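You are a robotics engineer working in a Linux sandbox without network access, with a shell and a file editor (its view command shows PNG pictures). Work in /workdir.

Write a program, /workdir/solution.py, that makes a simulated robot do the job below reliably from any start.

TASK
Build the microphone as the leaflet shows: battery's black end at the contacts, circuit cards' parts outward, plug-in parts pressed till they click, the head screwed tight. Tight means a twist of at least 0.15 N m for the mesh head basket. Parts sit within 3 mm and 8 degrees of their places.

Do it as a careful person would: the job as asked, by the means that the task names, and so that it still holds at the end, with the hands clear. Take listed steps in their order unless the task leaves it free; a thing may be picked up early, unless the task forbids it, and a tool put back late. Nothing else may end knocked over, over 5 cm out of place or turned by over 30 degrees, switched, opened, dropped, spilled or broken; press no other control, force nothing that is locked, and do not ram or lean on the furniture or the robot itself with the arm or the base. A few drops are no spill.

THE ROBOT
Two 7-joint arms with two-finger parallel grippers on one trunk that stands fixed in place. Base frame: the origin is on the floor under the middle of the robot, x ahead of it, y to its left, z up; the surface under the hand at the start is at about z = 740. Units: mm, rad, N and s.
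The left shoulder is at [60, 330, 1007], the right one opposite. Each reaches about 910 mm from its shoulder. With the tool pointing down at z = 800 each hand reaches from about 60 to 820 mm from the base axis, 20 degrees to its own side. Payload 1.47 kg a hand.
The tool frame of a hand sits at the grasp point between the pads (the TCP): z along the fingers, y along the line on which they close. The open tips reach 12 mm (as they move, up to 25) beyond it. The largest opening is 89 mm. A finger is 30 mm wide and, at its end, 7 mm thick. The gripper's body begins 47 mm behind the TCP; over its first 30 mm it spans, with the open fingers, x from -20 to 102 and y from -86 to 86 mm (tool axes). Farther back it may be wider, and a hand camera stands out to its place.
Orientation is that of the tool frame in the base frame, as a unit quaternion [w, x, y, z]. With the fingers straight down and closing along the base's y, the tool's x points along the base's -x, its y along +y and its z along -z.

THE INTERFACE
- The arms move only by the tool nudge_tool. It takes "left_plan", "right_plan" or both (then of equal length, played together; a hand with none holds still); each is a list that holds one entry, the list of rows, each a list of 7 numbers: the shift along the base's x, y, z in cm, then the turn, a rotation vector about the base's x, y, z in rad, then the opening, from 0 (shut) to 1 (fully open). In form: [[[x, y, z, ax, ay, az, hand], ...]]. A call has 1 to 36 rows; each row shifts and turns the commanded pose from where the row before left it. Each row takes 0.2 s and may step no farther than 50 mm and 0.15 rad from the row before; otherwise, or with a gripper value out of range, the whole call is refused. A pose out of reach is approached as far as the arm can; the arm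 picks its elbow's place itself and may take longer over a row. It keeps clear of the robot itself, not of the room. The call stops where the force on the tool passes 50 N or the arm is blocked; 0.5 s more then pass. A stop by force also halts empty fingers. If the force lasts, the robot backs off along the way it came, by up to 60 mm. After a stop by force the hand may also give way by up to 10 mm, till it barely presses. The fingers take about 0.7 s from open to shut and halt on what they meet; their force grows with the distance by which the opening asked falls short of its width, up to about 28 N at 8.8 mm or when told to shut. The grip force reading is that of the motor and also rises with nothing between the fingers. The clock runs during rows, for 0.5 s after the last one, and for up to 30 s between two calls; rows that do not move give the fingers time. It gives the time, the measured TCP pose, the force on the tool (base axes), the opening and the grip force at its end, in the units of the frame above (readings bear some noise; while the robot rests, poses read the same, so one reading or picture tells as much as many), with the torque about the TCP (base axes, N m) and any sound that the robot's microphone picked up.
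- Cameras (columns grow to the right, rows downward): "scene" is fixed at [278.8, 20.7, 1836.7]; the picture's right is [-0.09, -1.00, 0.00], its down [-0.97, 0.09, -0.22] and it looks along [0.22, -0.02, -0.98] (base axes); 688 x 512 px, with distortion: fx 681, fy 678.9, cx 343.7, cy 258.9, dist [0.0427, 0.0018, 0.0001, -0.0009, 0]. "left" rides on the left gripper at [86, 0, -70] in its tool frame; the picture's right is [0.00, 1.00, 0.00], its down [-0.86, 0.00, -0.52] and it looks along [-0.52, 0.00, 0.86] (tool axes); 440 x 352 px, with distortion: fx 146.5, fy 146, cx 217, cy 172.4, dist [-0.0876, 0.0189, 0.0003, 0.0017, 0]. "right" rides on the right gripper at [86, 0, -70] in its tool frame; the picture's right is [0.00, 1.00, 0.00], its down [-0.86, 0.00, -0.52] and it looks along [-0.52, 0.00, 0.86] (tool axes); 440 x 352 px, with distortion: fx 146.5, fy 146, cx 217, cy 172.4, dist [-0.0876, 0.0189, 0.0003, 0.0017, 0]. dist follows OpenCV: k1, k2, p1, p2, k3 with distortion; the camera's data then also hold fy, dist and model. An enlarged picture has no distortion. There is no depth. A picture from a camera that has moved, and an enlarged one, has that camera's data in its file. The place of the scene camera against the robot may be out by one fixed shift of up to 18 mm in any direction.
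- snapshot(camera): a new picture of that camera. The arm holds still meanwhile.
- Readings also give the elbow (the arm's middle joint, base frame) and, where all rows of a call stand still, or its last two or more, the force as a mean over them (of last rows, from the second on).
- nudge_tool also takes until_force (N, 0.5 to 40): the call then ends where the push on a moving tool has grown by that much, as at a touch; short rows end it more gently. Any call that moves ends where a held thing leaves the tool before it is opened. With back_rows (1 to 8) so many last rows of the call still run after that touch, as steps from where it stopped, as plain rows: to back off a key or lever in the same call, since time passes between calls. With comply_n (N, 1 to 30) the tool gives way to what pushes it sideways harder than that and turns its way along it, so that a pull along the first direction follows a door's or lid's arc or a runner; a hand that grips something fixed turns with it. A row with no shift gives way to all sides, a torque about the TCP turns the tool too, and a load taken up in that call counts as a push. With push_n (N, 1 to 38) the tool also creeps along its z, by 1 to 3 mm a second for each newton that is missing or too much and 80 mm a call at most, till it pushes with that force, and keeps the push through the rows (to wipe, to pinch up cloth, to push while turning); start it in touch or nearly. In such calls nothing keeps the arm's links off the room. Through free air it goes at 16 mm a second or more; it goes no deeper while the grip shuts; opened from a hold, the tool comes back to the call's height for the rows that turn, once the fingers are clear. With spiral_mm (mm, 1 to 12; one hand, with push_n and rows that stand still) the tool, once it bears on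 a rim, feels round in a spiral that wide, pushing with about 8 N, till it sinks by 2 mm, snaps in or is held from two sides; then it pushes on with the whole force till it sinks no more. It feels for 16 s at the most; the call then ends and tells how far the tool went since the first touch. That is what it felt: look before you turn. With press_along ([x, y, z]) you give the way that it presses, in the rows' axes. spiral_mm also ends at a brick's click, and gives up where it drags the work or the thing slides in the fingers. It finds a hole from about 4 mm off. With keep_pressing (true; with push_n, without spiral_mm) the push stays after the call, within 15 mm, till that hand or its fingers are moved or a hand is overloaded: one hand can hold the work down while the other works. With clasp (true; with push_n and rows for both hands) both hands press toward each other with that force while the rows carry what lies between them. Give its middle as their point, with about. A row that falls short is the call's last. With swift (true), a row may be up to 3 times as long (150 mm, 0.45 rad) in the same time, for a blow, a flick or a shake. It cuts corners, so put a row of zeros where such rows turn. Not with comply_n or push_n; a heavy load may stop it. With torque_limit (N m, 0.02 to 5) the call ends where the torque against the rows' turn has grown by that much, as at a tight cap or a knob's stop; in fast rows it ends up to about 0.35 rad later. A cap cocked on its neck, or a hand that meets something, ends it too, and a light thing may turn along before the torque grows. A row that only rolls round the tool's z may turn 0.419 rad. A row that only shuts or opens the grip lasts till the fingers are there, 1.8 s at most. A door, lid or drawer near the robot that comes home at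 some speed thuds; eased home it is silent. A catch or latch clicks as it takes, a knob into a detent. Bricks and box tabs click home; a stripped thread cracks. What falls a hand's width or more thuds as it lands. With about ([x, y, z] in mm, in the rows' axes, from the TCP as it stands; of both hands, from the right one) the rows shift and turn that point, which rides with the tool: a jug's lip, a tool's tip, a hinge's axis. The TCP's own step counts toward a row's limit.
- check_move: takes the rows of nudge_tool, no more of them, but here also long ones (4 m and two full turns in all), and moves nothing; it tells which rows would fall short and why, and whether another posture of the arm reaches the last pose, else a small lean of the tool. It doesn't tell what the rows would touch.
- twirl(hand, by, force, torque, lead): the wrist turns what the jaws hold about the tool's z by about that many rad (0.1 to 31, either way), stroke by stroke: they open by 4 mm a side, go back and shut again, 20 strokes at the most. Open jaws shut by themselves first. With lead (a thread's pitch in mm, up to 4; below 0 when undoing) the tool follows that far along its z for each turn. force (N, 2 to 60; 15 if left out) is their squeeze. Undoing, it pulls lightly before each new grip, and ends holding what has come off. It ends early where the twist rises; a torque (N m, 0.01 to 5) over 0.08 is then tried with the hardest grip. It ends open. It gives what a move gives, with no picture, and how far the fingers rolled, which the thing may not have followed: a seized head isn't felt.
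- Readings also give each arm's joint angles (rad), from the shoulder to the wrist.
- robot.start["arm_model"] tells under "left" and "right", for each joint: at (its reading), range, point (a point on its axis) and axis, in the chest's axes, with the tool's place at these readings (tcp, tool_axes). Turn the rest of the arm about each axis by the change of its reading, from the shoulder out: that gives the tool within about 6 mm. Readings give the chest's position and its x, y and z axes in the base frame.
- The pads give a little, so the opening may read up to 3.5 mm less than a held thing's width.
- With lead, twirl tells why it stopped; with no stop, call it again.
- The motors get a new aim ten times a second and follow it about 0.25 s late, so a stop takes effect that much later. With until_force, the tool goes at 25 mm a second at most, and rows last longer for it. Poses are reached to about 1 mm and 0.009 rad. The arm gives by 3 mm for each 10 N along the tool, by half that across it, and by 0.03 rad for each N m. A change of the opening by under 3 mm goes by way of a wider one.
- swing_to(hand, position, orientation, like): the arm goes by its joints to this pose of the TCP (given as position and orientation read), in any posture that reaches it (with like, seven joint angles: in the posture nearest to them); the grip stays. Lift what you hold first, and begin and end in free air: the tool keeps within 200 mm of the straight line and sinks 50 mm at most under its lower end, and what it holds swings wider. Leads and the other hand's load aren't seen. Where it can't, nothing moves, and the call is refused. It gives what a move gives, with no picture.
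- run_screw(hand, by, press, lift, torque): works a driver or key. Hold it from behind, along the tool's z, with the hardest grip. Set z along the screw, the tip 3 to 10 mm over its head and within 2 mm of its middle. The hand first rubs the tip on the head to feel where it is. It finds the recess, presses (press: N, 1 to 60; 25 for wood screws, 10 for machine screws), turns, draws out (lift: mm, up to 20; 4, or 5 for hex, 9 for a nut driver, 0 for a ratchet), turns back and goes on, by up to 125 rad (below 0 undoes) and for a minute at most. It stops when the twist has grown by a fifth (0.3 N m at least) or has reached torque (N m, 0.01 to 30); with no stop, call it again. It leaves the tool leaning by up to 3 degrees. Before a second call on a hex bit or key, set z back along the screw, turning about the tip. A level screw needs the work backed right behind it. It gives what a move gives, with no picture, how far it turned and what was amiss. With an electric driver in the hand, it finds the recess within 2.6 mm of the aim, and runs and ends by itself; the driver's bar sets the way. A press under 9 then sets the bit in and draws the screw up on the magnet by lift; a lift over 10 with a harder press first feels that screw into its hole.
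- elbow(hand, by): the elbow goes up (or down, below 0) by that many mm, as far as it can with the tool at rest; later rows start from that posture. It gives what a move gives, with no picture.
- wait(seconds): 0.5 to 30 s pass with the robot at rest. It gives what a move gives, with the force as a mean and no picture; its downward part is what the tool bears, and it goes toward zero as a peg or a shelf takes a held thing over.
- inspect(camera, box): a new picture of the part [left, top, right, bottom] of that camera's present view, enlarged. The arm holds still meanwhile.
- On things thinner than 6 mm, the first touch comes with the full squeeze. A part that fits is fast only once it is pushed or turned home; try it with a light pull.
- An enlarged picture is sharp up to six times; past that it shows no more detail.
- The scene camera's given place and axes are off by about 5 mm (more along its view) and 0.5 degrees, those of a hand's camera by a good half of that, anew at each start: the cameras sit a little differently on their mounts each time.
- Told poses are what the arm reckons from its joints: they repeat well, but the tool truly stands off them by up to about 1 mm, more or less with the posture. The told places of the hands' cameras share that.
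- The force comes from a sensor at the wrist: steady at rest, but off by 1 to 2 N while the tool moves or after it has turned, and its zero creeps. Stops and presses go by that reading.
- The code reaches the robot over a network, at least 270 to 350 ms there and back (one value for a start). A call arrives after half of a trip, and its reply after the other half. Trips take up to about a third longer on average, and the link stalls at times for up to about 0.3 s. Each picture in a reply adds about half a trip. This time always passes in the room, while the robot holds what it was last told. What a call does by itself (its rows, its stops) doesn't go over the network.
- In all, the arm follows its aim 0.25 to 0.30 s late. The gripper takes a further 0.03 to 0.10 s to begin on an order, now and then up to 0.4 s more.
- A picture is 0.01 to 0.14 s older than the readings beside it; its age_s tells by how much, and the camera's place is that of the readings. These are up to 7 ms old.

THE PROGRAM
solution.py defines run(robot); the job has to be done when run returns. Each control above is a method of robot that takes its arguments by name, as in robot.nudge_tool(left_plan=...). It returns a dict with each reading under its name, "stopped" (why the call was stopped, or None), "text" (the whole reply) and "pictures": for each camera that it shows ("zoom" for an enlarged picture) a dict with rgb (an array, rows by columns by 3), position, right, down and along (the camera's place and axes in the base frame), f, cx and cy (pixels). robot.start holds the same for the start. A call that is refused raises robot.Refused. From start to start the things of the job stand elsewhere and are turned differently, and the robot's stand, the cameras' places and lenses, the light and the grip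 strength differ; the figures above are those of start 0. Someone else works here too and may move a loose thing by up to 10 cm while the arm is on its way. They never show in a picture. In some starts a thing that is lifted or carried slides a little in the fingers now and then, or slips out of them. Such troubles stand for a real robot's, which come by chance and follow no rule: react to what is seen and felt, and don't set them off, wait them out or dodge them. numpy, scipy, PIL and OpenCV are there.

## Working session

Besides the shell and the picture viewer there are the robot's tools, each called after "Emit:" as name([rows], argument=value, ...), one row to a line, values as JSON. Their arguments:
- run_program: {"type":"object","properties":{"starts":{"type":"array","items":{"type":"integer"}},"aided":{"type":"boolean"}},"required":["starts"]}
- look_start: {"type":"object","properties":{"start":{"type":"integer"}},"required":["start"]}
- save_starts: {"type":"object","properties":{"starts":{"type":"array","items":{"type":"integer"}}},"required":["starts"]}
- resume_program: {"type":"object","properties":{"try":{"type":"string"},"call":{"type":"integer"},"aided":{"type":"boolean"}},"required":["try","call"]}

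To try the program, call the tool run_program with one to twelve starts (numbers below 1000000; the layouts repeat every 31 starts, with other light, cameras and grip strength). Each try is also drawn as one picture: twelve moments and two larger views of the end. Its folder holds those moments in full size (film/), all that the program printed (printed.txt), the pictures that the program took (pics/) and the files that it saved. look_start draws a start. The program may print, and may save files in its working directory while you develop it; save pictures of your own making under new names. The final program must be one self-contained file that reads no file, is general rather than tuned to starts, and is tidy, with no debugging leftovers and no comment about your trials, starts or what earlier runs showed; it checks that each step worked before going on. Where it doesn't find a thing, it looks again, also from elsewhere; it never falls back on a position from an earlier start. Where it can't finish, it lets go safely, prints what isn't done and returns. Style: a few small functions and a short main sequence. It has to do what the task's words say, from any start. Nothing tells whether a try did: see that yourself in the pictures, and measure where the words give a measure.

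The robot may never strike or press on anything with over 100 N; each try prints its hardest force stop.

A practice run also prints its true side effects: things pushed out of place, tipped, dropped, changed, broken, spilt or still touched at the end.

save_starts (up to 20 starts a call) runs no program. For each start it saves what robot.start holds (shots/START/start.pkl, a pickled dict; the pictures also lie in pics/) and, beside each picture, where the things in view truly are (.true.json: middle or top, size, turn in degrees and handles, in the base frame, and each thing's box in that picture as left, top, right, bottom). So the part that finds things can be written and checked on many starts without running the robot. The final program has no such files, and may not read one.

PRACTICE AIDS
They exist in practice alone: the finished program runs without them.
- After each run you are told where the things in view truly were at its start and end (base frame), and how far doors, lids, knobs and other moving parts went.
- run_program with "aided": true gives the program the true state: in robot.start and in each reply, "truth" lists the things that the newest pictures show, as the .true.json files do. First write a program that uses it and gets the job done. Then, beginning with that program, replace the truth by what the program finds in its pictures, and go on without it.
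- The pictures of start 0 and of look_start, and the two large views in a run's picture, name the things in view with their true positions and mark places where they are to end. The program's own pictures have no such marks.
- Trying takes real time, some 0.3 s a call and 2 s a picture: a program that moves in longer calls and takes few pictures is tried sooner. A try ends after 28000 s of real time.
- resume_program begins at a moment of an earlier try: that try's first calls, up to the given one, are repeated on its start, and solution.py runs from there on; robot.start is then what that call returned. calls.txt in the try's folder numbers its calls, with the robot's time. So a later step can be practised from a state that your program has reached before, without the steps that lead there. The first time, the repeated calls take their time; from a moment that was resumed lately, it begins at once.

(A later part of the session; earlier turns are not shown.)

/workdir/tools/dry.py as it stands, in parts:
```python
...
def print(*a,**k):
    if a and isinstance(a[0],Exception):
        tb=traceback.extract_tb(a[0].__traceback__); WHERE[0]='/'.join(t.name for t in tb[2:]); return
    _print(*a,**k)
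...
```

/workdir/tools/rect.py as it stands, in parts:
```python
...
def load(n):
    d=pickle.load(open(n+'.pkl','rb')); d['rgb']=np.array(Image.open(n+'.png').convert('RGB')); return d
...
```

```bash
cd /workdir; ls runs | tail -12; cat tools/lg.sh; cat /tmp/taps.py; cat dev/rec.py
```

```text
029_start15
029_start16
029_start18
029_start6
029_start7
029_start8
030_start19
030_start20
030_start21
030_start22
030_start23
030_start24
#!/bin/bash
# lg.sh RUN STEP [LINES] : the log of one step, trimmed
sed -n "/STATE $2 /,/STATE $(($2+1)) /p" /workdir/runs/$1/log.txt | grep -v "went True\|arrive miss\|relay spot\|survey base\|STATE" | awk '!/ tap |tighten|stroke/ || (++n%8==1)' | sed -E 's/ [0-9]+s [0-9]+r\]/]/; s/ +/ /g; s/nudge_tool//; s/; the commanded.*//; s/stopped in row/row/; s/the force on the tool changed by as much as was asked.*/touch/' | cut -c1-${W:-170} | head -${3:-40}
import re,glob,sys
import numpy as np
kinds=sys.argv[1].split(','); 
for f in sorted(glob.glob('runs/02[4789]*/log.txt')+glob.glob('runs/03*/log.txt')):
    cur=None; taps=[]; hold=''; ho=''
    for l in open(f):
        m=re.search(r'===== (\D+?) (left|right) \S+ (\S+) .*lean (\d+)',l)
        if m: cur=m.group(1); w=m.group(3); ho=''; lean=m.group(4)
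        if 'hand over [' in l and '=====' in l: ho='HO'; w=re.findall(r"'([\d.]+) slope",l)[-1]
        m=re.search(r'\] hold (hidden|[\d.]+)',l)
        if m: hold=m.group(1)
        m=re.search(r'tap (\d+) height (\S+) \[\s*(\S+)\s+(\S+)\s*\]',l)
        if m: taps.append([float(x) for x in m.groups()])
        m=re.search(r'refit base.*yaw (\S+)',l)
        if m: yaw=np.radians(float(m.group(1))); taps=[]
        if 'pushed:' in l and cur in kinds and taps:
            t=np.array(taps); R=np.array([[np.cos(yaw),np.sin(yaw)],[-np.sin(yaw),np.cos(yaw)]]); xy=t[:,2:]@R.T
            ok=t[-1,1]<min(t[:,1].max()-2.9,-2.9) or t[-1,1]<-5
            near=np.abs(xy[:-1,0]-xy[-1,0]).min() if len(t)>1 else 9
            if len(t)>int(sys.argv[2]): print(f[5:-8],cur,'w',w,ho,'hold',hold,'n',len(t),'OK' if ok else 'FAIL','last',xy[-1].round(1),'h %.1f rim %.1f'%(t[-1,1],t[:,1].max()),'nearest miss dx %.2f'%near,'xr',xy[:,0].min().round(1),xy[:,0].max().round(1))
            else: print('(%s %s%s)'%(w,ho,'' if ok else 'F'),end='')
            taps=[]
# ---- development only
import pickle, time, os, traceback
from PIL import Image
np.set_printoptions(precision=2,suppress=True,linewidth=200)
np.set_printoptions(legacy='1.25')
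import resource; TRACE=open('trace.txt','w'); TILES=[]; LOG=open('log.txt','w'); T0=time.time(); CALLS=[0]; TRUTH={}; SIMT=[0]
def log(*a): print(f'[{CALLS[0]} {SIMT[0]:.0f}s {time.time()-T0:.0f}r]',*a,file=LOG,flush=True)
def shortpose(T):
    z=T[:3,2]; return f"({T[0,3]:.1f},{T[1,3]:.1f},{T[2,3]:.1f}) yaw {heading(T[:3,0]):.1f} z({z[0]:.3f},{z[1]:.3f},{z[2]:.2f})"
class Rec:
    def __init__(s,r): s.r=r; s.start=r.start; s.Refused=r.Refused; s.take(r.start)
    def take(s,r):
        SIMT[0]=r.get('t',SIMT[0])
        seen={}
        for t in r.get('truth') or []: seen.setdefault(t['name'],[]).append(t)
        TRUTH.update(seen)
    def __getattr__(s,n):
        f=getattr(s.r,n)
        def g(**k):
            r=f(**k); CALLS[0]+=1; s.take(r)
            if n in('nudge_tool',):
                h='left' if 'left_plan' in k else 'right'; rows=np.array(k[h+'_plan'][0])
                print(CALLS[0],h[0],len(rows),rows[:,:3].sum(0)*10,{a:b for a,b in k.items() if 'plan' not in a and a!='press_along'},'->',np.array(r[h+'_position']),'F',np.array(r[h+'_wrist_force']),'T',np.array(r[h+'_wrist_torque']),r[h+'_opening'],r.get('heard') or '',(r.get('stopped') or '')[:200],file=TRACE,flush=True)
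            extra={a:b for a,b in r.items() if not a.startswith(('left_','right_','chest','left j','right j')) and a not in('text','t','pictures','truth','taken') and b and n not in('inspect',) and not a.startswith('stopped in')}; extra={a:(b[:90] if a=='stopped' else b) for a,b in extra.items()}
            if extra: log('   ',n,{a:b for a,b in k.items() if 'plan' not in a and a not in('like','position','orientation')},extra)
            return r
        return g
def dumpview(v,name,**more):
    cv2.imwrite(name+'.jpg',v.rgb[...,::-1],[1,96,cv2.IMWRITE_JPEG_SAMPLING_FACTOR,cv2.IMWRITE_JPEG_SAMPLING_FACTOR_444])
    pickle.dump(dict(camera=v.camera,f=v.f,centre=v.centre,tool=v.tool,opening=v.opening,truth=dict(TRUTH),**more),open(name+'.pkl','wb'))
KINDS={'microphone desk base':'base','rubber damping ring':'rubber ring','preamp circuit card':'card','microphone body tube':'tube','brass trim ring':'brass ring','nine volt battery':'battery','microphone frame':'frame','capsule deck':'deck','capsule saddle':'saddle','microphone capsule':'capsule','mesh head basket':'basket','battery cover':'battery cover','gain knob':'gain knob','mute button cap':'mute cap','pop filter':'pop filter'}
def truepose(t):
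    s=SHAPES[KINDS[t['name']]]; c=s.centre.copy()
    T=pose(t['centre'])@turn(Z,t['yaw'])
    if t['tilt']>45: T=T@turn(X,90)
    return T@pose(-c)
def trueworld(truth):
    th=[Thing(KINDS[t['name']],truepose(t)) for t in truth if t['name'] in KINDS]
    p=[t for t in th if t.kind=='pop filter'][0]; b=[t for t in th if t.kind=='brass ring'][0]; c=[t for t in th if t.kind=='card']
    far=max(c,key=lambda t:t.pose[1,3]); yaw=heading(p.pose[:3,3]-far.pose[:3,3])-heading(np.array([655,-35,0]))
    M=turn(Z,yaw); M[:3,3]=b.pose[:3,3]-place(M,[185,5,0]); M[2,3]=749
    th+=[Thing('holders',M),Thing('leaflet',M@pose((50,200,-9)))]
    return th,M
BUILT=[]
def truthof(kind): return [t for n,l in TRUTH.items() for t in l if KINDS.get(n)==kind]
def offtruth(p):
    ts=truthof(p.kind)
    if p.pose is None: return ' NONE'
    if not ts: return ''
    t=min(ts,key=lambda t:norm(p.centre-t['centre'])); e=norm(p.centre-t['centre']); dt=angle(p.pose[:3,2],Z)
    if p.kind in REVERSIBLE: dt=min(dt,180-dt)
    return f" (BAD e{e:.0f} t{dt-t['tilt']:.0f})" if e>4 or abs(dt-t['tilt'])>7 else ''
def truthrel(kind,seat):
    b=truthof('base')
    if not b or not truthof(kind): return ''
    B=truepose(b[0]); S=B@seat; c=place(S,SHAPES[kind].centre); t=min(truthof(kind),key=lambda t:norm(c-t['centre']))
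    return f"TRUE off {t['centre']-c} yaw {(t['yaw']-heading(S[:3,0])+45)%90-45:.0f} tilt {t['tilt']} foot {t['foot_top_z'][0]-B[2,3]:.0f}"
def save_state(bench,k):
    """all of the bench as plain data"""
    th=lambda t:(t.kind,t.pose,t.quality)
    d=dict(step=k,base=bench.base.pose,holders=bench.holders.pose,leaflet=bench.leaflet.pose,loose=[th(t) for t in bench.loose],built=BUILT,surveys=bench.surveys,
           parked=[h.name for h in bench.parked],hands=[dict(mount=h.mount,white=h.white,aim=h.aim,asked=h.asked) for h in bench.hands],start=START[0],calls=CALLS[0],held={bench.loose.index(p):T for p,T in bench.in_holders.items()})
    pickle.dump(d,open(f'state_{k}.pkl','wb')); log('STATE',k,'at call',CALLS[0])
START=[None]
def load_state(robot,path):
    d=pickle.load(open(path,'rb')); now=robot.start; START[0]=robot.start=d['start']; CALLS[0]=d['calls']
    b=Bench(robot); b.base.pose,b.holders.pose,b.leaflet.pose,b.surveys=d['base'],d['holders'],d['leaflet'],d['surveys']
    b.loose=[Thing(k,T) for k,T,q in d['loose']]; b.parked=set()
    b.in_holders={b.loose[k]:T for k,T in d['held'].items()}
    for kind,seat in d['built']: t=Thing(kind); b.loose.append(t); b.build_in(t,seat)
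    now=robot.wait(seconds=0.5)
    for h,e in zip(b.hands,d['hands']): h.__dict__.update(e); h.note(now)
    b.stale=False
    return b,d['step']
```

```bash
cd /workdir; export OMP_NUM_THREADS=1 OPENBLAS_NUM_THREADS=1; python3 /tmp/taps.py card 1 | tail -70 | cut -c1-190
```

```text
(27.8 )027_start11 card w 2.0 HO hold 0.91 n 7 OK last [ 0.2 -0.5] h -6.9 rim 0.2 nearest miss dx 0.25 xr 0.2 2.2
(2 )027_start13 card w 2  hold hidden n 2 OK last [-0.9  0. ] h -6.7 rim 1.9 nearest miss dx 0.64 xr -1.6 -0.9
027_start17 card w 2  hold 0.76 n 4 OK last [0.8 0.6] h -6.6 rim 1.9 nearest miss dx 0.96 xr -0.4 0.8
027_start17 card w 2  hold 0.83 n 3 OK last [ 0.8 -0.1] h -6.3 rim 1.9 nearest miss dx 0.58 xr -0.4 0.8
027_start5 card w 2.0 HO hold 0.86 n 2 OK last [1.6 0.1] h -6.2 rim -1.4 nearest miss dx 1.96 xr -0.4 1.6
(27.8 )(2 )(2 )(2 )028_start12 card w 2  hold 0.84 n 2 OK last [ 0.2 -1.1] h -7.0 rim 0.6 nearest miss dx 0.68 xr 0.2 0.9
(2 )(2 )(2 )(2 )028_start4 card w 2  hold 0.94 n 25 FAIL last [-2.3  1. ] h -0.4 rim -0.4 nearest miss dx 0.20 xr -2.7 0.4
(2 )(2 )(27.8 )(2 )(2 )(27.8 )(2 )(2 )029_start16 card w 2.0 HO hold hidden n 2 OK last [-0.9  0.2] h -6.3 rim 3.7 nearest miss dx 0.80 xr -0.9 -0.1
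(2 )029_start18 card w 2  hold 0.90 n 10 OK last [-0.6 -0.3] h -6.8 rim 0.2 nearest miss dx 0.01 xr -1.9 0.8
(27.8 )(2 )(2 )029_start6 card w 2.0 HO hold 0.79 n 2 OK last [-0.7  1. ] h -6.0 rim -1.4 nearest miss dx 1.65 xr -0.7 1.0
029_start7 card w 2  hold hidden n 3 OK last [-0.8 -0.4] h -6.1 rim -0.7 nearest miss dx 0.65 xr -1.4 2.0
(2 )(2 )(2 )030_start19 card w 2  hold hidden n 2 OK last [ 0.2 -0.8] h -5.6 rim 2.0 nearest miss dx 0.72 xr -0.5 0.2
030_start19 card w 2  hold 0.73 n 11 OK last [-0.6  0.8] h -6.9 rim -1.7 nearest miss dx 0.15 xr -0.6 1.4
(2 F)(2 )(27.8 )030_start21 card w 2.0 HO hold 0.69 n 25 FAIL last [-0.6 -0.1] h 1.3 rim 1.9 nearest miss dx 0.01 xr -0.7 1.6
030_start21 card w 2.0 HO hold 0.65 n 25 FAIL last [-0.6  0.4] h -2.1 rim -1.6 nearest miss dx 0.00 xr -0.6 1.7
030_start21 card w 2.0 HO hold 0.69 n 25 FAIL last [-1.1  0.8] h -1.7 rim -1.1 nearest miss dx 0.17 xr -2.0 1.5
030_start21 card w 2.0 HO hold 0.85 n 25 FAIL last [-2.3  0.2] h -0.7 rim -0.4 nearest miss dx 0.03 xr -2.3 0.9
(2.0 HO)(2.0 HOF)(2.0 HO)(2.0 HO)(2.0 HO)(2.0 HO)(2.0 HO)(2.0 HO)030_start22 card w 2  hold 0.79 n 2 OK last [ 0.9 -0.1] h -5.9 rim -1.9 nearest miss dx 1.33 xr -0.4 0.9
(2 )030_start23 card w 2  hold hidden n 15 OK last [-0.8 -0.3] h -5.1 rim -0.1 nearest miss dx 0.86 xr -0.8 2.1
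030_start23 card w 2.0 HO hold 0.77 n 12 OK last [-0.2 -0.4] h -6.1 rim -0.2 nearest miss dx 0.09 xr -0.2 2.1
030_start24 card w 2  hold 0.74 n 11 OK last [-2.   0.4] h -5.9 rim 5.2 nearest miss dx 0.62 xr -2.0 0.3
030_start24 card w 2  hold hidden n 25 FAIL last [ 1.6 -1.3] h 3.1 rim 3.4 nearest miss dx 0.07 xr -1.0 2.4
030_start24 card w 2  hold hidden n 25 FAIL last [ 0.8 -0.2] h -0.2 rim -0.1 nearest miss dx 0.01 xr -1.3 2.2
030_start24 card w 2  hold hidden n 25 FAIL last [ 0.8 -1.6] h -1.7 rim -1.3 nearest miss dx 0.08 xr -2.1 2.0
```

```bash
cd /workdir; cat src/e_arm.py; grep -n "^def \|^class \|    def " src/a_geometry.py src/d_find.py
```

```text
# ---------------------------------------------------------------- the arms

DOWN = pose(rotation=np.diag([-1.0, 1.0, -1.0]))
CAMERA = pose((86.2, 0, -70), np.array([[0, 1, 0], [-0.856, 0, -0.517], [-0.517, 0, 0.856]]).T)
WIDE = 88.8


def tip(opening):
    """How far the finger tips reach beyond the grasp point."""
    return np.sqrt(55 ** 2 - (opening / 2 - 8.5) ** 2) - 30


def balls(xs, ys, zs, radius):
    return [(*centre, radius) for centre in itertools.product(xs, ys, zs)]


def finger_balls(opening):
    """The fingers and their links as rows of centre and radius, in the tool's frame."""
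    half, end = opening / 2, tip(opening)
    knuckle = np.array([np.interp(opening, (0, 53, WIDE), v) for v in ((52, 70, 81), (-45, -52, -67))])
    rows = balls(np.linspace(-13, 13, 7), [half + 3.2], end - np.array([3.2, 9]), 3.2)
    rows += balls((-13, 13), [half + 3.2], end - np.linspace(14, 37, 6), 3.2)
    rows += balls([0], [half + 6.5], end - np.linspace(15, 35, 4), 6.5)
    rows += balls((-7, 7), [half + 12], [end - 46], 8)
    for share in (0.33, 0.66, 1):
        y, z = (1 - share) * np.array([half + 12, end - 46]) + share * knuckle
        rows.append((0, y, z, 9))
    return np.vstack([rows, np.array(rows) * [1, -1, 1, 1]])


BODY_BALLS = np.array(balls((-12, 3, 19), np.linspace(-41, 41, 6), [-59], 13) + balls([3], (-26, 0, 26), (-80, -105), 31)
                      + balls([0], (-15, 15), [-135], 39) + balls([0], [0], (-170, -200, -230), 40)
                      + balls([-44], [0], (-92, -110), 22) + [(91, 0, -82, 26), (65, 0, -106, 14)])


def hand_balls(opening):
    return np.vstack([finger_balls(opening), BODY_BALLS])


def cloud(spheres):
    """Points all round these balls."""
    ways = unit(np.array(list(itertools.product((-1, 0, 1), repeat=3))))
    return np.unique((spheres[:, None, :3] + spheres[:, None, 3:] * ways).reshape(-1, 3), axis=0)


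@functools.cache
def hand_shape(opening):
    """What of a hand shows in its own camera."""
    half, end = opening / 2, tip(opening)
    pads = [box(34, 8.5, end - 42, end + 1, y=side * (half + 3.4)) for side in (-1, 1)]
    ribs = [box(30, 30, -50, end - 35, y=side * (half + 16)) for side in (-1, 1)]
    ribs += [box(18, 9, end - 42, end - 7, y=side * (half + 10)) for side in (-1, 1)]
    return Shape(*[Piece("black", corners) for corners in pads + ribs + [box(56, 108, -70, -46, x=4)]])


def finger_shape(opening):
    """The pads and their plates, true to size."""
    def plate(width, radius, y0, y1, z0, z1):
        ends = [wheel(2 * radius, y0, y1, z1 - radius, side * (width / 2 - radius)) for side in (-1, 1)]
        return np.vstack([*ends, box(width, abs(y1 - y0), z0, z0 + 1, y=(y0 + y1) / 2)])

    half, end = opening / 2, tip(opening)
    return Shape(*[Piece("black", corners) for side in (-1, 1) for corners in (
        plate(29, 1.2, side * half, side * (half + 2), end - 37.9, end - 0.75),
        plate(31.8, 3, side * (half + 2), side * (half + 6.9), end - 39, end))])


class Linkage:
    """An arm's joints."""
    EASY = np.array([0, 0.2, 0, 1.7, 0, 1.1, 0])

    def __init__(self, model, chest):
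        self.at, self.axes = np.array(model["at"]), unit(np.array(model["axis"]))
        self.points = np.array(model["point"]) + chest
        self.tool = pose(np.array(model["tcp"]) + chest, Rotation.from_matrix(np.array(model["tool_axes"]).T).as_matrix())
        self.low, self.high = np.array(model["range"]).T + [[0.14], [-0.14]]
        self.low[3], self.low[6], self.high[6] = 0.68, self.low[6] + 0.22, self.high[6] - 0.22
        self.shoulder = self.points[0]

    def forward(self, q):
        """For rows of joint angles: the tool's poses, and the joints' points and axes."""
        T, points, axes = np.tile(np.eye(4), (len(q), 1, 1)), [], []
        for point, axis, change in zip(self.points, self.axes, (q - self.at).T):
            points.append(T[:, :3, :3] @ point + T[:, :3, 3])
            axes.append(T[:, :3, :3] @ axis)
            step = np.tile(np.eye(4), (len(q), 1, 1))
            step[:, :3, :3] = Rotation.from_rotvec(change[:, None] * axis).as_matrix()
            step[:, :3, 3] = point - step[:, :3, :3] @ point
            T = T @ step
        return T @ self.tool, np.stack(points, axis=1), np.stack(axes, axis=1)

    def solve(self, goals, near=None):
        """Easy joint angles for these poses, sought from the given ones if any, and which of them get there."""
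        goals = np.asarray(goals)
        if near is None:
            out = goals[:, :3, 3] - 200 * goals[:, :3, 2] - self.shoulder
            q = np.tile(self.EASY, (len(goals), 1))
            q[:, 0] = np.arctan2(out[:, 1], out[:, 0]) * self.axes[0, 2]
        else:
            q = np.broadcast_to(near, (len(goals), 7)).copy()
        for count in range(45):
            T, points, axes = self.forward(q)
            twist = Rotation.from_matrix(goals[:, :3, :3] @ T[:, :3, :3].transpose(0, 2, 1)).as_rotvec()
            error = np.c_[(goals[:, :3, 3] - T[:, :3, 3]) / 300, twist]
            J = np.concatenate([np.cross(axes, T[:, None, :3, 3] - points) / 300, axes], axis=2).transpose(0, 2, 1)
            if near is None and count == 0:
                q[:, 6] += np.sum(twist * axes[:, 6], axis=1)
                continue
            ease = -0.3 * q * [0, 0, 1, 0, 0.3, 0, 0] * (count <= 25)
            J = J * np.where(((q <= self.low) | (q >= self.high)) & (count % 3 > 0), 0.05, 1)[:, None]
            rest = (error - (J @ ease[..., None])[..., 0])[..., None]
            step = ease + (J.transpose(0, 2, 1) @ np.linalg.solve(J @ J.transpose(0, 2, 1) + 0.002 * np.eye(6), rest))[..., 0]
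            q += step * np.minimum(1, 0.5 / np.abs(step).max(axis=1, initial=1e-9))[:, None]
            if near is None and count < 25:
                q[:, 6] = (q[:, 6] + np.pi) % (2 * np.pi) - np.pi
            q = np.clip(q, self.low, self.high)
            if norm(error).max() < 1e-3 and np.abs(step).max() < 0.01:
                break
        return q, norm(error) < 0.004

    def strain(self, q):
        """How near to their limits these postures are: 0 when easy, about 1 at a limit."""
        gap = np.minimum(q - self.low, self.high - q)
        return (np.clip(1 - gap / 0.45, 0, 1) ** 2).sum(axis=-1)

    def link_balls(self, points):
        """Balls along the forearm and wrist, for rows of joint points."""
        elbow, wrist = points[:, 3], points[:, 5]
        centres = np.stack([wrist + share * (elbow - wrist) for share in (0, 0.15, 0.3, 0.5, 0.7, 1)], axis=1)
        return np.concatenate([centres, np.full((*centres.shape[:2], 1), 66.0)], axis=2)


src/a_geometry.py:26:def pose(position=(0, 0, 0), rotation=None):
src/a_geometry.py:34:def turn(axis, degrees):
src/a_geometry.py:38:def inverse(T):
src/a_geometry.py:42:def place(T, points):
src/a_geometry.py:46:def shifted(T, shift):
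src/a_geometry.py:50:def nudged(T, step, pivot=(0, 0, 0)):
src/a_geometry.py:57:def difference(A, B, pivot=(0, 0, 0)):
src/a_geometry.py:62:def norm(v):
src/a_geometry.py:66:def unit(v):
src/a_geometry.py:70:def angle(a, b):
src/a_geometry.py:74:def heading(v):
src/a_geometry.py:78:def backed(T, distance):
src/a_geometry.py:84:def box(width, depth, z0, z1, x=0.0, y=0.0, tip=0.0):
src/a_geometry.py:91:def lathe(*profile, x=0.0, y=0.0, sides=40):
src/a_geometry.py:97:def drum(diameter, z0, z1, x=0.0, y=0.0):
src/a_geometry.py:101:def bore(diameter, z0, z1, lower=0.0, upper=0.0):
src/a_geometry.py:107:def wheel(diameter, y0, y1, z, x=0.0):
src/a_geometry.py:112:class Hull:
src/a_geometry.py:115:    def __init__(self, corners):
src/a_geometry.py:119:    def depth(self, points):
src/a_geometry.py:123:    def cut(self, starts, ways):
src/a_geometry.py:130:    def edges(self, step):
src/a_geometry.py:143:    def skin(self, step):
src/a_geometry.py:153:class Piece:
src/a_geometry.py:156:    def __init__(self, paint, corners, *holes):
src/a_geometry.py:162:    def moved(self, T):
src/a_geometry.py:165:    def holds(self, points):
src/a_geometry.py:171:    def blocks(self, starts, ways):
src/a_geometry.py:183:    def edges(self, step):
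src/a_geometry.py:197:    def skin(self, step):
src/a_geometry.py:202:class Shape:
src/a_geometry.py:205:    def __init__(self, *pieces):
src/a_geometry.py:224:    def hides(self, points, eye):
src/a_geometry.py:228:    def outline(self, eye):
src/a_geometry.py:237:    def face(self, eye):
src/d_find.py:34:def tints(rgb):
src/d_find.py:40:def mat_tint(view):
src/d_find.py:47:def paint_odds(tint, paint):
src/d_find.py:56:def weave(view, scale):
src/d_find.py:64:def edge_map(view, radians, scale):
src/d_find.py:72:def large_patches(mask):
src/d_find.py:79:class Sight:
src/d_find.py:82:    def __init__(self, view, white, point, base=None):
src/d_find.py:108:    def cover(self, pieces, T):
src/d_find.py:113:    def keep_to_table(self):
src/d_find.py:118:    def rate(self, shape, T, shifts=np.zeros((1, 2))):
src/d_find.py:134:    def seeds(self, shape, mat, count):
src/d_find.py:148:def settle(kind, T, floor, margin=0.0):
src/d_find.py:162:def rests(kind):
src/d_find.py:177:def grid(reach, step):
src/d_find.py:182:def best_shift(shape, T, sights, shifts):
src/d_find.py:187:def judge(shape, T, sights, others=()):
src/d_find.py:195:def distinct(shape, poses, shift, radians, count):
src/d_find.py:205:def rest_fit(kind, T, views, floor, others=(), reach=4.0):
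src/d_find.py:218:def search(kind, seed, sights, floor, others=(), tries=3):
src/d_find.py:229:def leanings(shape, T):
src/d_find.py:235:def fit_likeliest(shape, poses, sights, others):
src/d_find.py:241:def search_propped(shape, T, sights, floor, others):
src/d_find.py:248:def merit(guess):
src/d_find.py:252:def find_mat(sights):
src/d_find.py:263:def find_leaflet(sights, mat):
src/d_find.py:269:def fit_leaflet(T, sights):
src/d_find.py:275:def weighed(part, guess):
src/d_find.py:283:def lead(shape, guesses):
src/d_find.py:290:def find_parts(parts, sights, floor):
src/d_find.py:297:    def ranked(part):
```

```bash
cd /workdir; grep -h "refit base" runs/030_start{19,20,22,23}/log.txt runs/029*/log.txt | sed -E 's/.*\(([-0-9.]+),([-0-9.]+),([-0-9.]+)\) yaw (\S+) z\(([-0-9.]+),([-0-9.]+).*/\3 \5 \6/' | python3 -c "
import sys,numpy as np
a=np.loadtxt(sys.stdin); print(len(a),a.mean(0),a.std(0),a.min(0),a.max(0))"; for r in 19 20 21 22 23 24; do grep -h "refit base" runs/030_start$r/log.txt | sed -E 's/.*\(([-0-9.]+),([-0-9.]+),([-0-9.]+)\) yaw.*/\3/' | tr '\n' ' '; echo; done; grep -h "calib" runs/030*/log.txt | cut -c1-130; python3 - <<'E'
import json,glob
for s in range(31):
    f=glob.glob(f'shots/{s}/pics/*scene.true.json')
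    if f:
        d=json.load(open(f[0])); d=d if isinstance(d,list) else d.get('things',d)
        b=[t for t in d if 'desk base' in t['name']]; c=[t for t in d if 'card' in t['name']]
        print(s,[round(x) for x in b[0]['centre']],b[0]['yaw'],b[0]['foot_top_z'][0],[[round(x) for x in t['centre'][:2]] for t in c],end=' | ') if b else 0
E
```

```text
173 [7.48510983e+02 5.14450867e-04 4.45086705e-04] [0.80679604 0.00309877 0.00381867] [ 7.465e+02 -8.000e-03 -8.000e-03] [7.511e+02 1.000e-02 1.400e-02]
748.3 747.8 746.5 747.6 747.2 748.4 749.0 749.9 747.9 747.0 747.3 748.6 748.9 747.4 748.9 749.2 
747.7 747.4 747.7 748.4 749.1 747.9 747.4 748.2 748.5 748.1 748.5 749.6 748.0 747.4 748.7 
748.1 747.8 748.4 748.4 748.3 747.7 748.1 749.3 749.8 749.2 748.4 749.5 748.5 748.9 748.1 747.6 748.5 747.9 748.0 
748.0 748.4 747.9 747.9 749.7 749.0 749.7 749.1 749.9 749.2 749.3 750.6 747.6 749.5 749.6 
749.2 748.1 748.3 748.6 749.0 750.1 749.1 749.1 748.3 748.1 749.8 750.2 748.4 748.5 748.8 
743.4 741.7 741.9 740.1 742.8 742.8 743.2 746.2 748.1 748.6 743.0 741.7 743.2 
[0 0s 59r] calib right holders 2 (642.1,44.4,747.7) yaw -89.6 z(-0.001,0.002,1.00) [ 4.31  0.37 -2.38 -0.04 -0.02  0.16]
[0 0s 72r] calib left holders 4 (641.7,45.0,748.8) yaw -89.4 z(0.006,0.000,1.00) [ 1.39  0.42 -0.53 -0.11  0.43  0.3 ]
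[0 0s 65r] calib left holders 4 (530.4,-109.7,748.7) yaw -89.9 z(0.004,-0.001,1.00) [ 1.67  1.46  0.8   0.22  0.06 -0.13]
[0 0s 78r] calib right base 4 (593.8,-123.7,748.3) yaw -58.1 z(0.000,-0.001,1.00) [ 1.65  2.87 -2.33 -0.01 -0.47  0.27]
[0 0s 71r] calib left holders 4 (630.4,-110.6,748.9) yaw -90.1 z(0.002,-0.001,1.00) [-2.74  1.79  1.82  0.12 -0.18 -0.11]
[0 0s 84r] calib right base 4 (650.1,-110.7,748.3) yaw -90.0 z(0.000,0.000,1.00) [ 1.51 -0.66  1.94 -0.28  0.02  0.25]
[0 0s 54r] calib right base 4 (566.5,19.4,749.5) yaw 102.0 z(-0.002,-0.003,1.00) [-1.97 -0.76 -1.43  0.06 -0.29 -0.12]
[0 0s 68r] calib left base 4 (566.9,19.0,749.7) yaw 102.4 z(-0.001,0.002,1.00) [ 1.6   2.   -2.76  0.18 -0.24 -0.09]
[0 0s 55r] calib left holders 4 (631.0,-109.5,749.2) yaw -89.8 z(0.003,-0.001,1.00) [ 2.82 -1.13 -4.5   0.02  0.1   0.26]
[0 0s 68r] calib right base 4 (650.9,-142.4,748.6) yaw -87.5 z(0.000,-0.001,1.00) [ 4.74  0.67 -4.74  0.44 -0.3   0.07]
[0 0s 68r] calib left holders 4 (567.8,-167.2,748.9) yaw -90.0 z(0.002,-0.001,1.00) [-3.36  1.44 -1.39 -0.31 -0.03 -0.23]
[0 0s 81r] calib right base 4 (632.2,-169.5,743.3) yaw 116.9 z(-0.001,-0.005,1.00) [ 2.18  2.71  1.01  0.11 -0.29  0.22]
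0 [500, -10, 768] -90.0 749.0 [[581, 250], [581, 325]] | 1 [550, -110, 768] -90.0 749.0 [[631, 150], [631, 225]] | 2 [626, -28, 768] 73.0 749.0 [[681, 250], [681, 325]] | 3 [664, -19, 768] -70.0 749.0 [[731, 250], [731, 325]] | 4 [550, -60, 768] -90.0 749.0 [[631, 200], [631, 275]] | 5 [728, -162, 768] 176.0 749.0 [[731, 150], [731, 225]] | 6 [457, -74, 768] 25.0 749.0 [[581, 200], [581, 275]] | 7 [704, -134, 768] 115.0 749.0 [[731, 96], [731, 171]] | 8 [590, -9, 768] -89.0 749.0 [[668, 252], [667, 327]] | 9 [708, -55, 768] -179.0 749.0 [[740, 163], [742, 238]] | 10 [593, 1, 768] -88.0 749.0 [[665, 264], [662, 339]] | 11 [644, -162, 768] -90.0 749.0 [[727, 98], [728, 173]] | 12 [600, -10, 768] -90.0 749.0 [[681, 250], [681, 325]] | 13 [732, -149, 767] -178.0 745.0 [[731, 100], [731, 175]] | 14 [593, 80, 768] -94.0 749.0 [[636, 313], [638, 388]] | 15 [634, -18, 768] 92.0 749.0 [[634, 196], [632, 271]] | 16 [600, -160, 768] -90.0 749.0 [[681, 100], [681, 175]] | 17 [487, -130, 768] -5.0 749.0 [[681, 150], [681, 225]] | 18 [550, -60, 768] -90.0 749.0 [[631, 200], [631, 275]] | 19 [696, 10, 768] -163.0 749.0 [[740, 306], [740, 381]] | 
```

```bash
cd /workdir; ls runs/030_start24; grep -h "base found\|calib\|survey base\|refit base" runs/030_start24/log.txt | cut -c1-200; grep -il "desk base" runs/030_start24/* 2>/dev/null; python3 - <<'E'
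import json,glob
for s in (13,5,7,9):
    f=glob.glob(f'shots/{s}/pics/*scene.true.json')
    d=json.load(open(f[0])); d=d if isinstance(d,list) else d.get('things',d)
    print([t for t in d if 'desk base' in t['name']])
E
grep -h "calib\|base found" runs/027_start13/log.txt; grep -h "refit base" runs/027_start13/log.txt | sed -E 's/.*\] \(/(/' | head -4
```

```text
calib_0.jpg
calib_0.pkl
calls.txt
exam_0_0.jpg
exam_0_0.pkl
exam_0_1.jpg
exam_0_1.pkl
film
film.png
hold_0.jpg
hold_0.pkl
log.txt
over_0.jpg
over_0.pkl
over_left_0.jpg
over_left_0.pkl
over_right_0.jpg
over_right_0.pkl
pics
printed.txt
seat_0.jpg
seat_0.pkl
site_0_0.jpg
site_0_0.pkl
site_0_1.jpg
site_0_1.pkl
solution.py
touch_0.jpg
touch_0.pkl
trace.txt
[0 0s 52r] base found 0.8496135501314708 (632.4,-166.6,741.5) yaw 117.3 z(0.003,-0.011,1.00)
[0 0s 68r] calib left holders 4 (567.8,-167.2,748.9) yaw -90.0 z(0.002,-0.001,1.00) [-3.36  1.44 -1.39 -0.31 -0.03 -0.23]
[0 0s 81r] calib right base 4 (632.2,-169.5,743.3) yaw 116.9 z(-0.001,-0.005,1.00) [ 2.18  2.71  1.01  0.11 -0.29  0.22]
[0 0s 112r] survey base 0.59 mat (566.7,-160.2,749.0) yaw -90.4 z(-0.000,0.000,1.00)
[0 0s 313r] refit base [0.58 0.66] [ 0.63 -1.58 -0.72 -0.32 -0.05 -0.15] [-0.05 -0.28  0.8 ] (632.8,-171.4,743.4) yaw 116.7 z(-0.002,0.000,1.00)
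[0 0s 403r] refit base [0.62 0.8 ] [-1.49 -0.75 -0.84  0.06  0.2   0.14] [ 0.57 -0.16 -0.3 ] (631.5,-171.2,741.7) yaw 116.9 z(-0.001,-0.001,1.00)
[0 0s 580r] refit base [0.52 0.58] [ 1.37 -4.21 -0.47 -0.11 -0.32  0.15] [ 0.14 -0.54  0.08] (630.0,-176.7,741.9) yaw 116.8 z(-0.006,-0.000,1.00)
[0 0s 645r] refit base [0.57 0.58] [-0.74  4.98 -1.83  0.04 -0.03 -0.04] [ 0.16 -0.09 -0.01] (629.5,-171.8,740.1) yaw 116.8 z(-0.006,-0.001,1.00)
[0 0s 700r] refit base [0.6  0.64] [-0.8   0.44  2.38 -0.07  0.17 -0.16] [ 0.21 -0.26  0.26] (628.9,-171.6,742.8) yaw 116.6 z(-0.003,0.000,1.00)
[0 0s 788r] refit base [0.55 0.65] [ 1.26 -0.76 -0.18 -0.01  0.28 -0.11] [-0.54 -0.04  0.23] (629.6,-172.4,742.8) yaw 116.5 z(0.002,0.000,1.00)
[0 0s 843r] refit base [0.57 0.55] [ 0.41 -1.37  0.25  0.15 -0.19  0.52] [0.97 0.34 0.12] (631.0,-173.4,743.2) yaw 116.9 z(-0.003,-0.003,1.00)
[0 0s 923r] refit base [0.53 0.55] [-1.68  1.28  2.35 -0.41 -0.02 -0.04] [-0.28  0.12  0.66] (628.3,-172.3,746.2) yaw 116.8 z(-0.005,0.004,1.00)
[0 0s 1059r] refit base [0.61 0.68] [-0.57  0.19  1.85  0.06  0.37  0.36] [-0.17  0.    0.06] (627.6,-172.1,748.1) yaw 117.1 z(0.001,0.003,1.00)
[0 0s 1201r] refit base [0.64 0.69] [-0.06 -0.02  0.52  0.03  0.04  0.05] [-0.16  0.02  0.03] (627.4,-172.1,748.6) yaw 117.1 z(0.001,0.002,1.00)
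[0 0s 1462r] survey base 0.62 mat (568.4,-163.1,749.0) yaw -90.0 z(-0.000,0.000,1.00)
[0 0s 1554r] refit base [0.59 0.59] [-0.9   2.91 -4.73 -0.    0.17 -0.17] [-0.12  0.03 -0.89] (626.4,-169.2,743.0) yaw 116.8 z(0.004,0.002,1.00)
[0 0s 1566r] refit base [0.55 0.55] [ 0.25  0.29 -0.65  0.09  0.01  0.16] [-0.62  0.1  -0.68] (626.0,-168.8,741.7) yaw 116.9 z(0.004,0.000,1.00)
[0 0s 1578r] refit base [0.53 0.48] [ 0.73 -0.57  2.21 -0.06 -0.01  0.21] [-0.75  0.12 -0.71] (626.0,-169.2,743.2) yaw 117.1 z(0.004,0.002,1.00)
[0 0s 1669r] survey base 0.55 mat (567.4,-167.3,749.0) yaw -90.1 z(-0.000,0.000,1.00)
runs/030_start24/solution.py
[{'name': 'microphone desk base', 'centre': [732.0, -149.0, 767.0], 'size': [200.0, 170.0, 39.0], 'yaw': -178.0, 'tilt': 1, 'foot_top_z': [745.0, 789.0], 'box': [323, 191, 432, 303]}]
[{'name': 'microphone desk base', 'centre': [728.0, -162.0, 768.0], 'size': [200.0, 170.0, 39.0], 'yaw': 176.0, 'tilt': 0, 'foot_top_z': [749.0, 788.0], 'box': [390, 244, 510, 354]}]
[{'name': 'microphone desk base', 'centre': [704.0, -134.0, 768.0], 'size': [200.0, 170.0, 39.0], 'yaw': 115.0, 'tilt': 0, 'foot_top_z': [749.0, 788.0], 'box': [292, 149, 421, 265]}]
[{'name': 'microphone desk base', 'centre': [708.0, -55.0, 768.0], 'size': [200.0, 170.0, 39.0], 'yaw': -179.0, 'tilt': 0, 'foot_top_z': [749.0, 788.0], 'box': [343, 228, 467, 342]}]
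[36 8s 45r] base found 0.8441028666649065 (732.9,-151.2,744.4) yaw -178.4 z(0.026,0.002,1.00)
[43 58s 65r] calib left holders 4 (628.9,-159.9,747.9) yaw -90.1 z(0.005,-0.001,1.00) [ 0.14 -0.89 -3.39 -0.14  0.23  0.07]
[50 84s 84r] calib right base 4 (732.0,-149.6,746.8) yaw -177.9 z(0.026,0.000,1.00) [-0.7   1.35  1.49  0.28  0.1  -0.33]
(731.8,-150.3,746.5) yaw -177.8 z(0.029,-0.002,1.00)
(729.0,-149.9,746.1) yaw -178.1 z(0.025,-0.000,1.00)
(730.3,-149.7,746.6) yaw -178.2 z(0.024,0.000,1.00)
(729.6,-150.3,746.3) yaw -178.1 z(0.023,0.000,1.00)
```

Emit:
save_starts(starts=[20,21,22,23,24])

```text
shots/20: start.pkl, pics/000_scene.true.json, pics/000_right.true.json, pics/000_left.true.json
shots/21: start.pkl, pics/000_scene.true.json, pics/000_right.true.json, pics/000_left.true.json
shots/22: start.pkl, pics/000_scene.true.json, pics/000_right.true.json, pics/000_left.true.json
shots/23: start.pkl, pics/000_scene.true.json, pics/000_right.true.json, pics/000_left.true.json
shots/24: start.pkl, pics/000_scene.true.json, pics/000_right.true.json, pics/000_left.true.json
```

```bash
cd /workdir; python3 - <<'E'
import json,glob
for s in (20,21,22,23,24):
    f=glob.glob(f'shots/{s}/pics/*scene.true.json')
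    d=json.load(open(f[0])); d=d if isinstance(d,list) else d.get('things',d)
    print([{k:v for k,v in t.items() if k not in('box','name','size')} for t in d if 'desk base' in t['name'] or 'card' in t['name'] or 'brass' in t['name']])
E
sed -n 140,260p src/d_find.py
```

```text
[{'centre': [594.0, -124.0, 768.0], 'yaw': -58.0, 'tilt': 0, 'foot_top_z': [749.0, 788.0]}, {'centre': [631.0, 150.0, 780.0], 'yaw': -90.0, 'tilt': 2, 'foot_top_z': [749.0, 811.0]}, {'centre': [631.0, 225.0, 780.0], 'yaw': -90.0, 'tilt': 2, 'foot_top_z': [749.0, 811.0]}, {'centre': [535.0, -295.0, 765.0], 'yaw': -90.0, 'tilt': 0, 'foot_top_z': [761.0, 769.0]}]
[{'centre': [650.0, -110.0, 768.0], 'yaw': -90.0, 'tilt': 0, 'foot_top_z': [749.0, 788.0]}, {'centre': [731.0, 150.0, 780.0], 'yaw': -90.0, 'tilt': 2, 'foot_top_z': [749.0, 811.0]}, {'centre': [731.0, 225.0, 780.0], 'yaw': -90.0, 'tilt': 2, 'foot_top_z': [749.0, 811.0]}, {'centre': [635.0, -295.0, 765.0], 'yaw': -90.0, 'tilt': 0, 'foot_top_z': [761.0, 769.0]}]
[{'centre': [566.0, 19.0, 768.0], 'yaw': 102.0, 'tilt': 0, 'foot_top_z': [749.0, 788.0]}, {'centre': [681.0, 250.0, 780.0], 'yaw': -90.0, 'tilt': 2, 'foot_top_z': [749.0, 811.0]}, {'centre': [681.0, 325.0, 780.0], 'yaw': -90.0, 'tilt': 2, 'foot_top_z': [749.0, 811.0]}, {'centre': [585.0, -195.0, 765.0], 'yaw': -90.0, 'tilt': 0, 'foot_top_z': [761.0, 769.0]}]
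[{'centre': [651.0, -143.0, 768.0], 'yaw': -87.0, 'tilt': 0, 'foot_top_z': [749.0, 788.0]}, {'centre': [731.0, 150.0, 780.0], 'yaw': -90.0, 'tilt': 2, 'foot_top_z': [749.0, 811.0]}, {'centre': [731.0, 225.0, 780.0], 'yaw': -90.0, 'tilt': 2, 'foot_top_z': [749.0, 811.0]}, {'centre': [635.0, -295.0, 765.0], 'yaw': -90.0, 'tilt': 0, 'foot_top_z': [761.0, 769.0]}]
[{'centre': [630.0, -171.0, 768.0], 'yaw': 117.0, 'tilt': 0, 'foot_top_z': [749.0, 788.0]}, {'centre': [669.0, 93.0, 780.0], 'yaw': -90.0, 'tilt': 2, 'foot_top_z': [749.0, 811.0]}, {'centre': [669.0, 168.0, 780.0], 'yaw': -90.0, 'tilt': 2, 'foot_top_z': [749.0, 811.0]}, {'centre': [572.0, -352.0, 765.0], 'yaw': -90.0, 'tilt': 0, 'foot_top_z': [761.0, 769.0]}]
        local = place(inverse(mat), points)[..., :2]
        evidence = cv2.blur(evidence, (4, 4))[::4, ::4] * np.all((local > BENCH[0]) & (local < BENCH[1]), axis=-1)
        spread = shape.radius * view.scale(points.mean(axis=(0, 1))) / 4
        heat = cv2.GaussianBlur(evidence, (0, 0), 0.45 * spread) - 0.6 * cv2.GaussianBlur(evidence, (0, 0), 1.3 * spread)
        peaks = (heat >= cv2.dilate(heat, np.ones((int(spread) | 1,) * 2))) & (heat > 0.25 * heat.max()) & (heat > 0.02)
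        return points[peaks][np.argsort(-heat[peaks])[:count]]


def settle(kind, T, floor, margin=0.0):
    """The pose in which a part at T comes to rest."""
    middle = PARTS[kind].middle * Z
    for _ in range(5):
        points = place(T, np.vstack([SHAPES[kind].points, SHAPES[kind].corners]))
        arms, heights = points - place(T, middle), points[:, 2] - floor.height(points, margin)
        low = heights < heights.min() + 0.2 * SHAPES[kind].radius
        rise, *tilt = linprog([1, 0, 0], -np.c_[np.ones(len(arms)), arms[:, 1], -arms[:, 0]][low], heights[low],
                              bounds=[(None, None), (-0.1, 0.1), (-0.1, 0.1)]).x
        T = nudged(T, np.r_[0, 0, rise, tilt, 0], middle)
    return T


@functools.cache
def rests(kind):
    """The ways in which a part can lie on a level floor, with its bulk over the origin."""
    shape, turns = SHAPES[kind], PARTS[kind].turns
    rolls = range(0, 360 // turns if turns else 1, 30 if kind == "frame" else 90)
    sides = [turn(X, 90) @ turn(Z, roll) for roll in rolls] + [turn(X, 180)] * (kind not in (*REVERSIBLE, "battery"))
    found = []
    for side in [np.eye(4)] + sides * (kind != "base"):
        T = settle(kind, side, Floor(np.eye(4)))
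        if angle(T[2, :3], side[2, :3]) < 20:
            repeats = turns if side[2, 2] ** 2 > 0.5 else 1 + (kind in REVERSIBLE)
            T = shifted(T, -place(T, shape.bulk) * [1, 1, 0])
            found += [turn(Z, yaw) @ T for yaw in range(0, 360 // repeats if repeats else 1, 5 if shape.size[2] > 150 else 10)]
    return found


def grid(reach, step):
    steps = np.arange(-(reach // step), reach // step + 1) * step
    return np.array(list(itertools.product(steps, steps)))


def best_shift(shape, T, sights, shifts):
    scores = sum(sight.rate(shape, T, shifts)[0] for sight in sights)
    return Guess(scores.max(), shifted(T, [*shifts[scores.argmax()], 0]), 0)


def judge(shape, T, sights, others=()):
    """A guess with its score, and that as a share of what a perfect picture would give."""
    share, length = support(shape, T, [sight.view for sight in sights], others)
    ratings = [sight.rate(shape, T) for sight in sights]
    score = max(0, sum(scores[0] for scores, _ in ratings) + EDGE_WORTH * (share - 0.4) * length)
    return Guess(score * (0.8 if T[2, 2] < -0.5 else 1), T, score / (sum(most for _, most in ratings) + 1))


def distinct(shape, poses, shift, radians, count):
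    """The first of these poses that differ from one another."""
    chosen = []
    for T in poses:
        steps = [difference(T, other, shape.centre) for other in chosen]
        if len(chosen) < count and all(norm(step[:3]) > shift or norm(step[3:]) > radians for step in steps):
            chosen.append(T)
    return chosen


def rest_fit(kind, T, views, floor, others=(), reach=4.0):
    """Fits a part that rests somewhere near T."""
    shape = SHAPES[kind]
    T = fit(shape, T, views, trust((9, 9, 3), (5, 5, 9)), others, reach)
    resting = settle(kind, T, floor, -1.0)
    step = difference(T, resting, shape.centre)
    resting = fit(shape, T, views, trust((5, 5, 0.5), (1, 1, 5)), others, 2.0, resting)
    if abs(step[2]) < 2.5 and norm(step[3:]) < 0.08:
        return resting
    propped = fit(shape, T, views, trust(3, 5), others, 2.0)
    return propped if support(shape, propped, views, others)[0] > support(shape, resting, views, others)[0] + 0.08 else resting


def search(kind, seed, sights, floor, others=(), tries=3):
    """Poses in which a part may lie near the point seed."""
    shape, views = SHAPES[kind], [sight.view for sight in sights]
    shifts = grid(0.35 * shape.radius + 5, 1.2 * shape.step)
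    rough = [best_shift(shape, shifted(T, [*seed[:2], floor.height(seed)]), sights, shifts) for T in rests(kind)]
    rough = [guess.pose for guess in sorted(rough, key=lambda guess: -guess.score) if guess.score > 0]
    return [rest_fit(kind, resting, views, floor, others, 8.0 if kind == "base" else 4.0)
            for T in distinct(shape, rough, shape.radius / 2, 0.45, tries)
            for resting in distinct(shape, [settle(kind, T, floor, margin) for margin in (-4, 4)], 2, 0.05, 2)]


def leanings(shape, T):
    """The pose T tilted in all directions."""
    tilts = [np.r_[0, 0, 0, radians * turn(Z, yaw)[:3, 0]] for yaw in range(0, 360, 30) for radians in (0.2, 0.4, 0.6)]
    return [nudged(T, tilt, shape.centre) for tilt in tilts]


def fit_likeliest(shape, poses, sights, others):
    """Fits those of these rough poses that the sights bear out best, each shifted to where it suits them."""
    rough = sorted((best_shift(shape, T, sights, grid(15, 2.5)) for T in poses), key=lambda guess: -guess.score)
    return [fit(shape, guess.pose, [sight.view for sight in sights], trust(6, 8), others, 8.0) for guess in rough[:8]]


def search_propped(shape, T, sights, floor, others):
    """Poses near T in which a part leans on something."""
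    poses = [shifted(T, (floor.height(place(T, shape.corners)) - place(T, shape.corners)[:, 2]).max() * Z)
             for T in leanings(shape, T)]
    return fit_likeliest(shape, poses, sights, others)


def merit(guess):
    return guess.score * guess.quality ** 0.5


def find_mat(sights):
    """The mat's pose, from overviews."""
    points = [sight.view.on_level(large_patches(sight.bare[0])[::5], TABLE + MAT[2]) for sight in sights]
    middle, size, degrees = cv2.minAreaRect(np.vstack(points)[:, :2].astype(np.float32))
    if np.abs(np.sort(size)[::-1] - MAT[:2]).max() > 60:
        raise Setback("the mat is not to be seen")
    ways = [pose((*middle, TABLE + MAT[2])) @ turn(Z, degrees + 90 * (size[0] < size[1]) + flip) for flip in (0, 180)]
    rough = max((best_shift(SHAPES["holders"], T, sights, grid(24, 3)) for T in ways), key=lambda guess: guess.score)
    return fit(MAT_WITH_HOLDERS, rough.pose, [sight.view for sight in sights], trust((9, 9, 0.1), (0.02, 0.02, 2)), reach=8.0)
```

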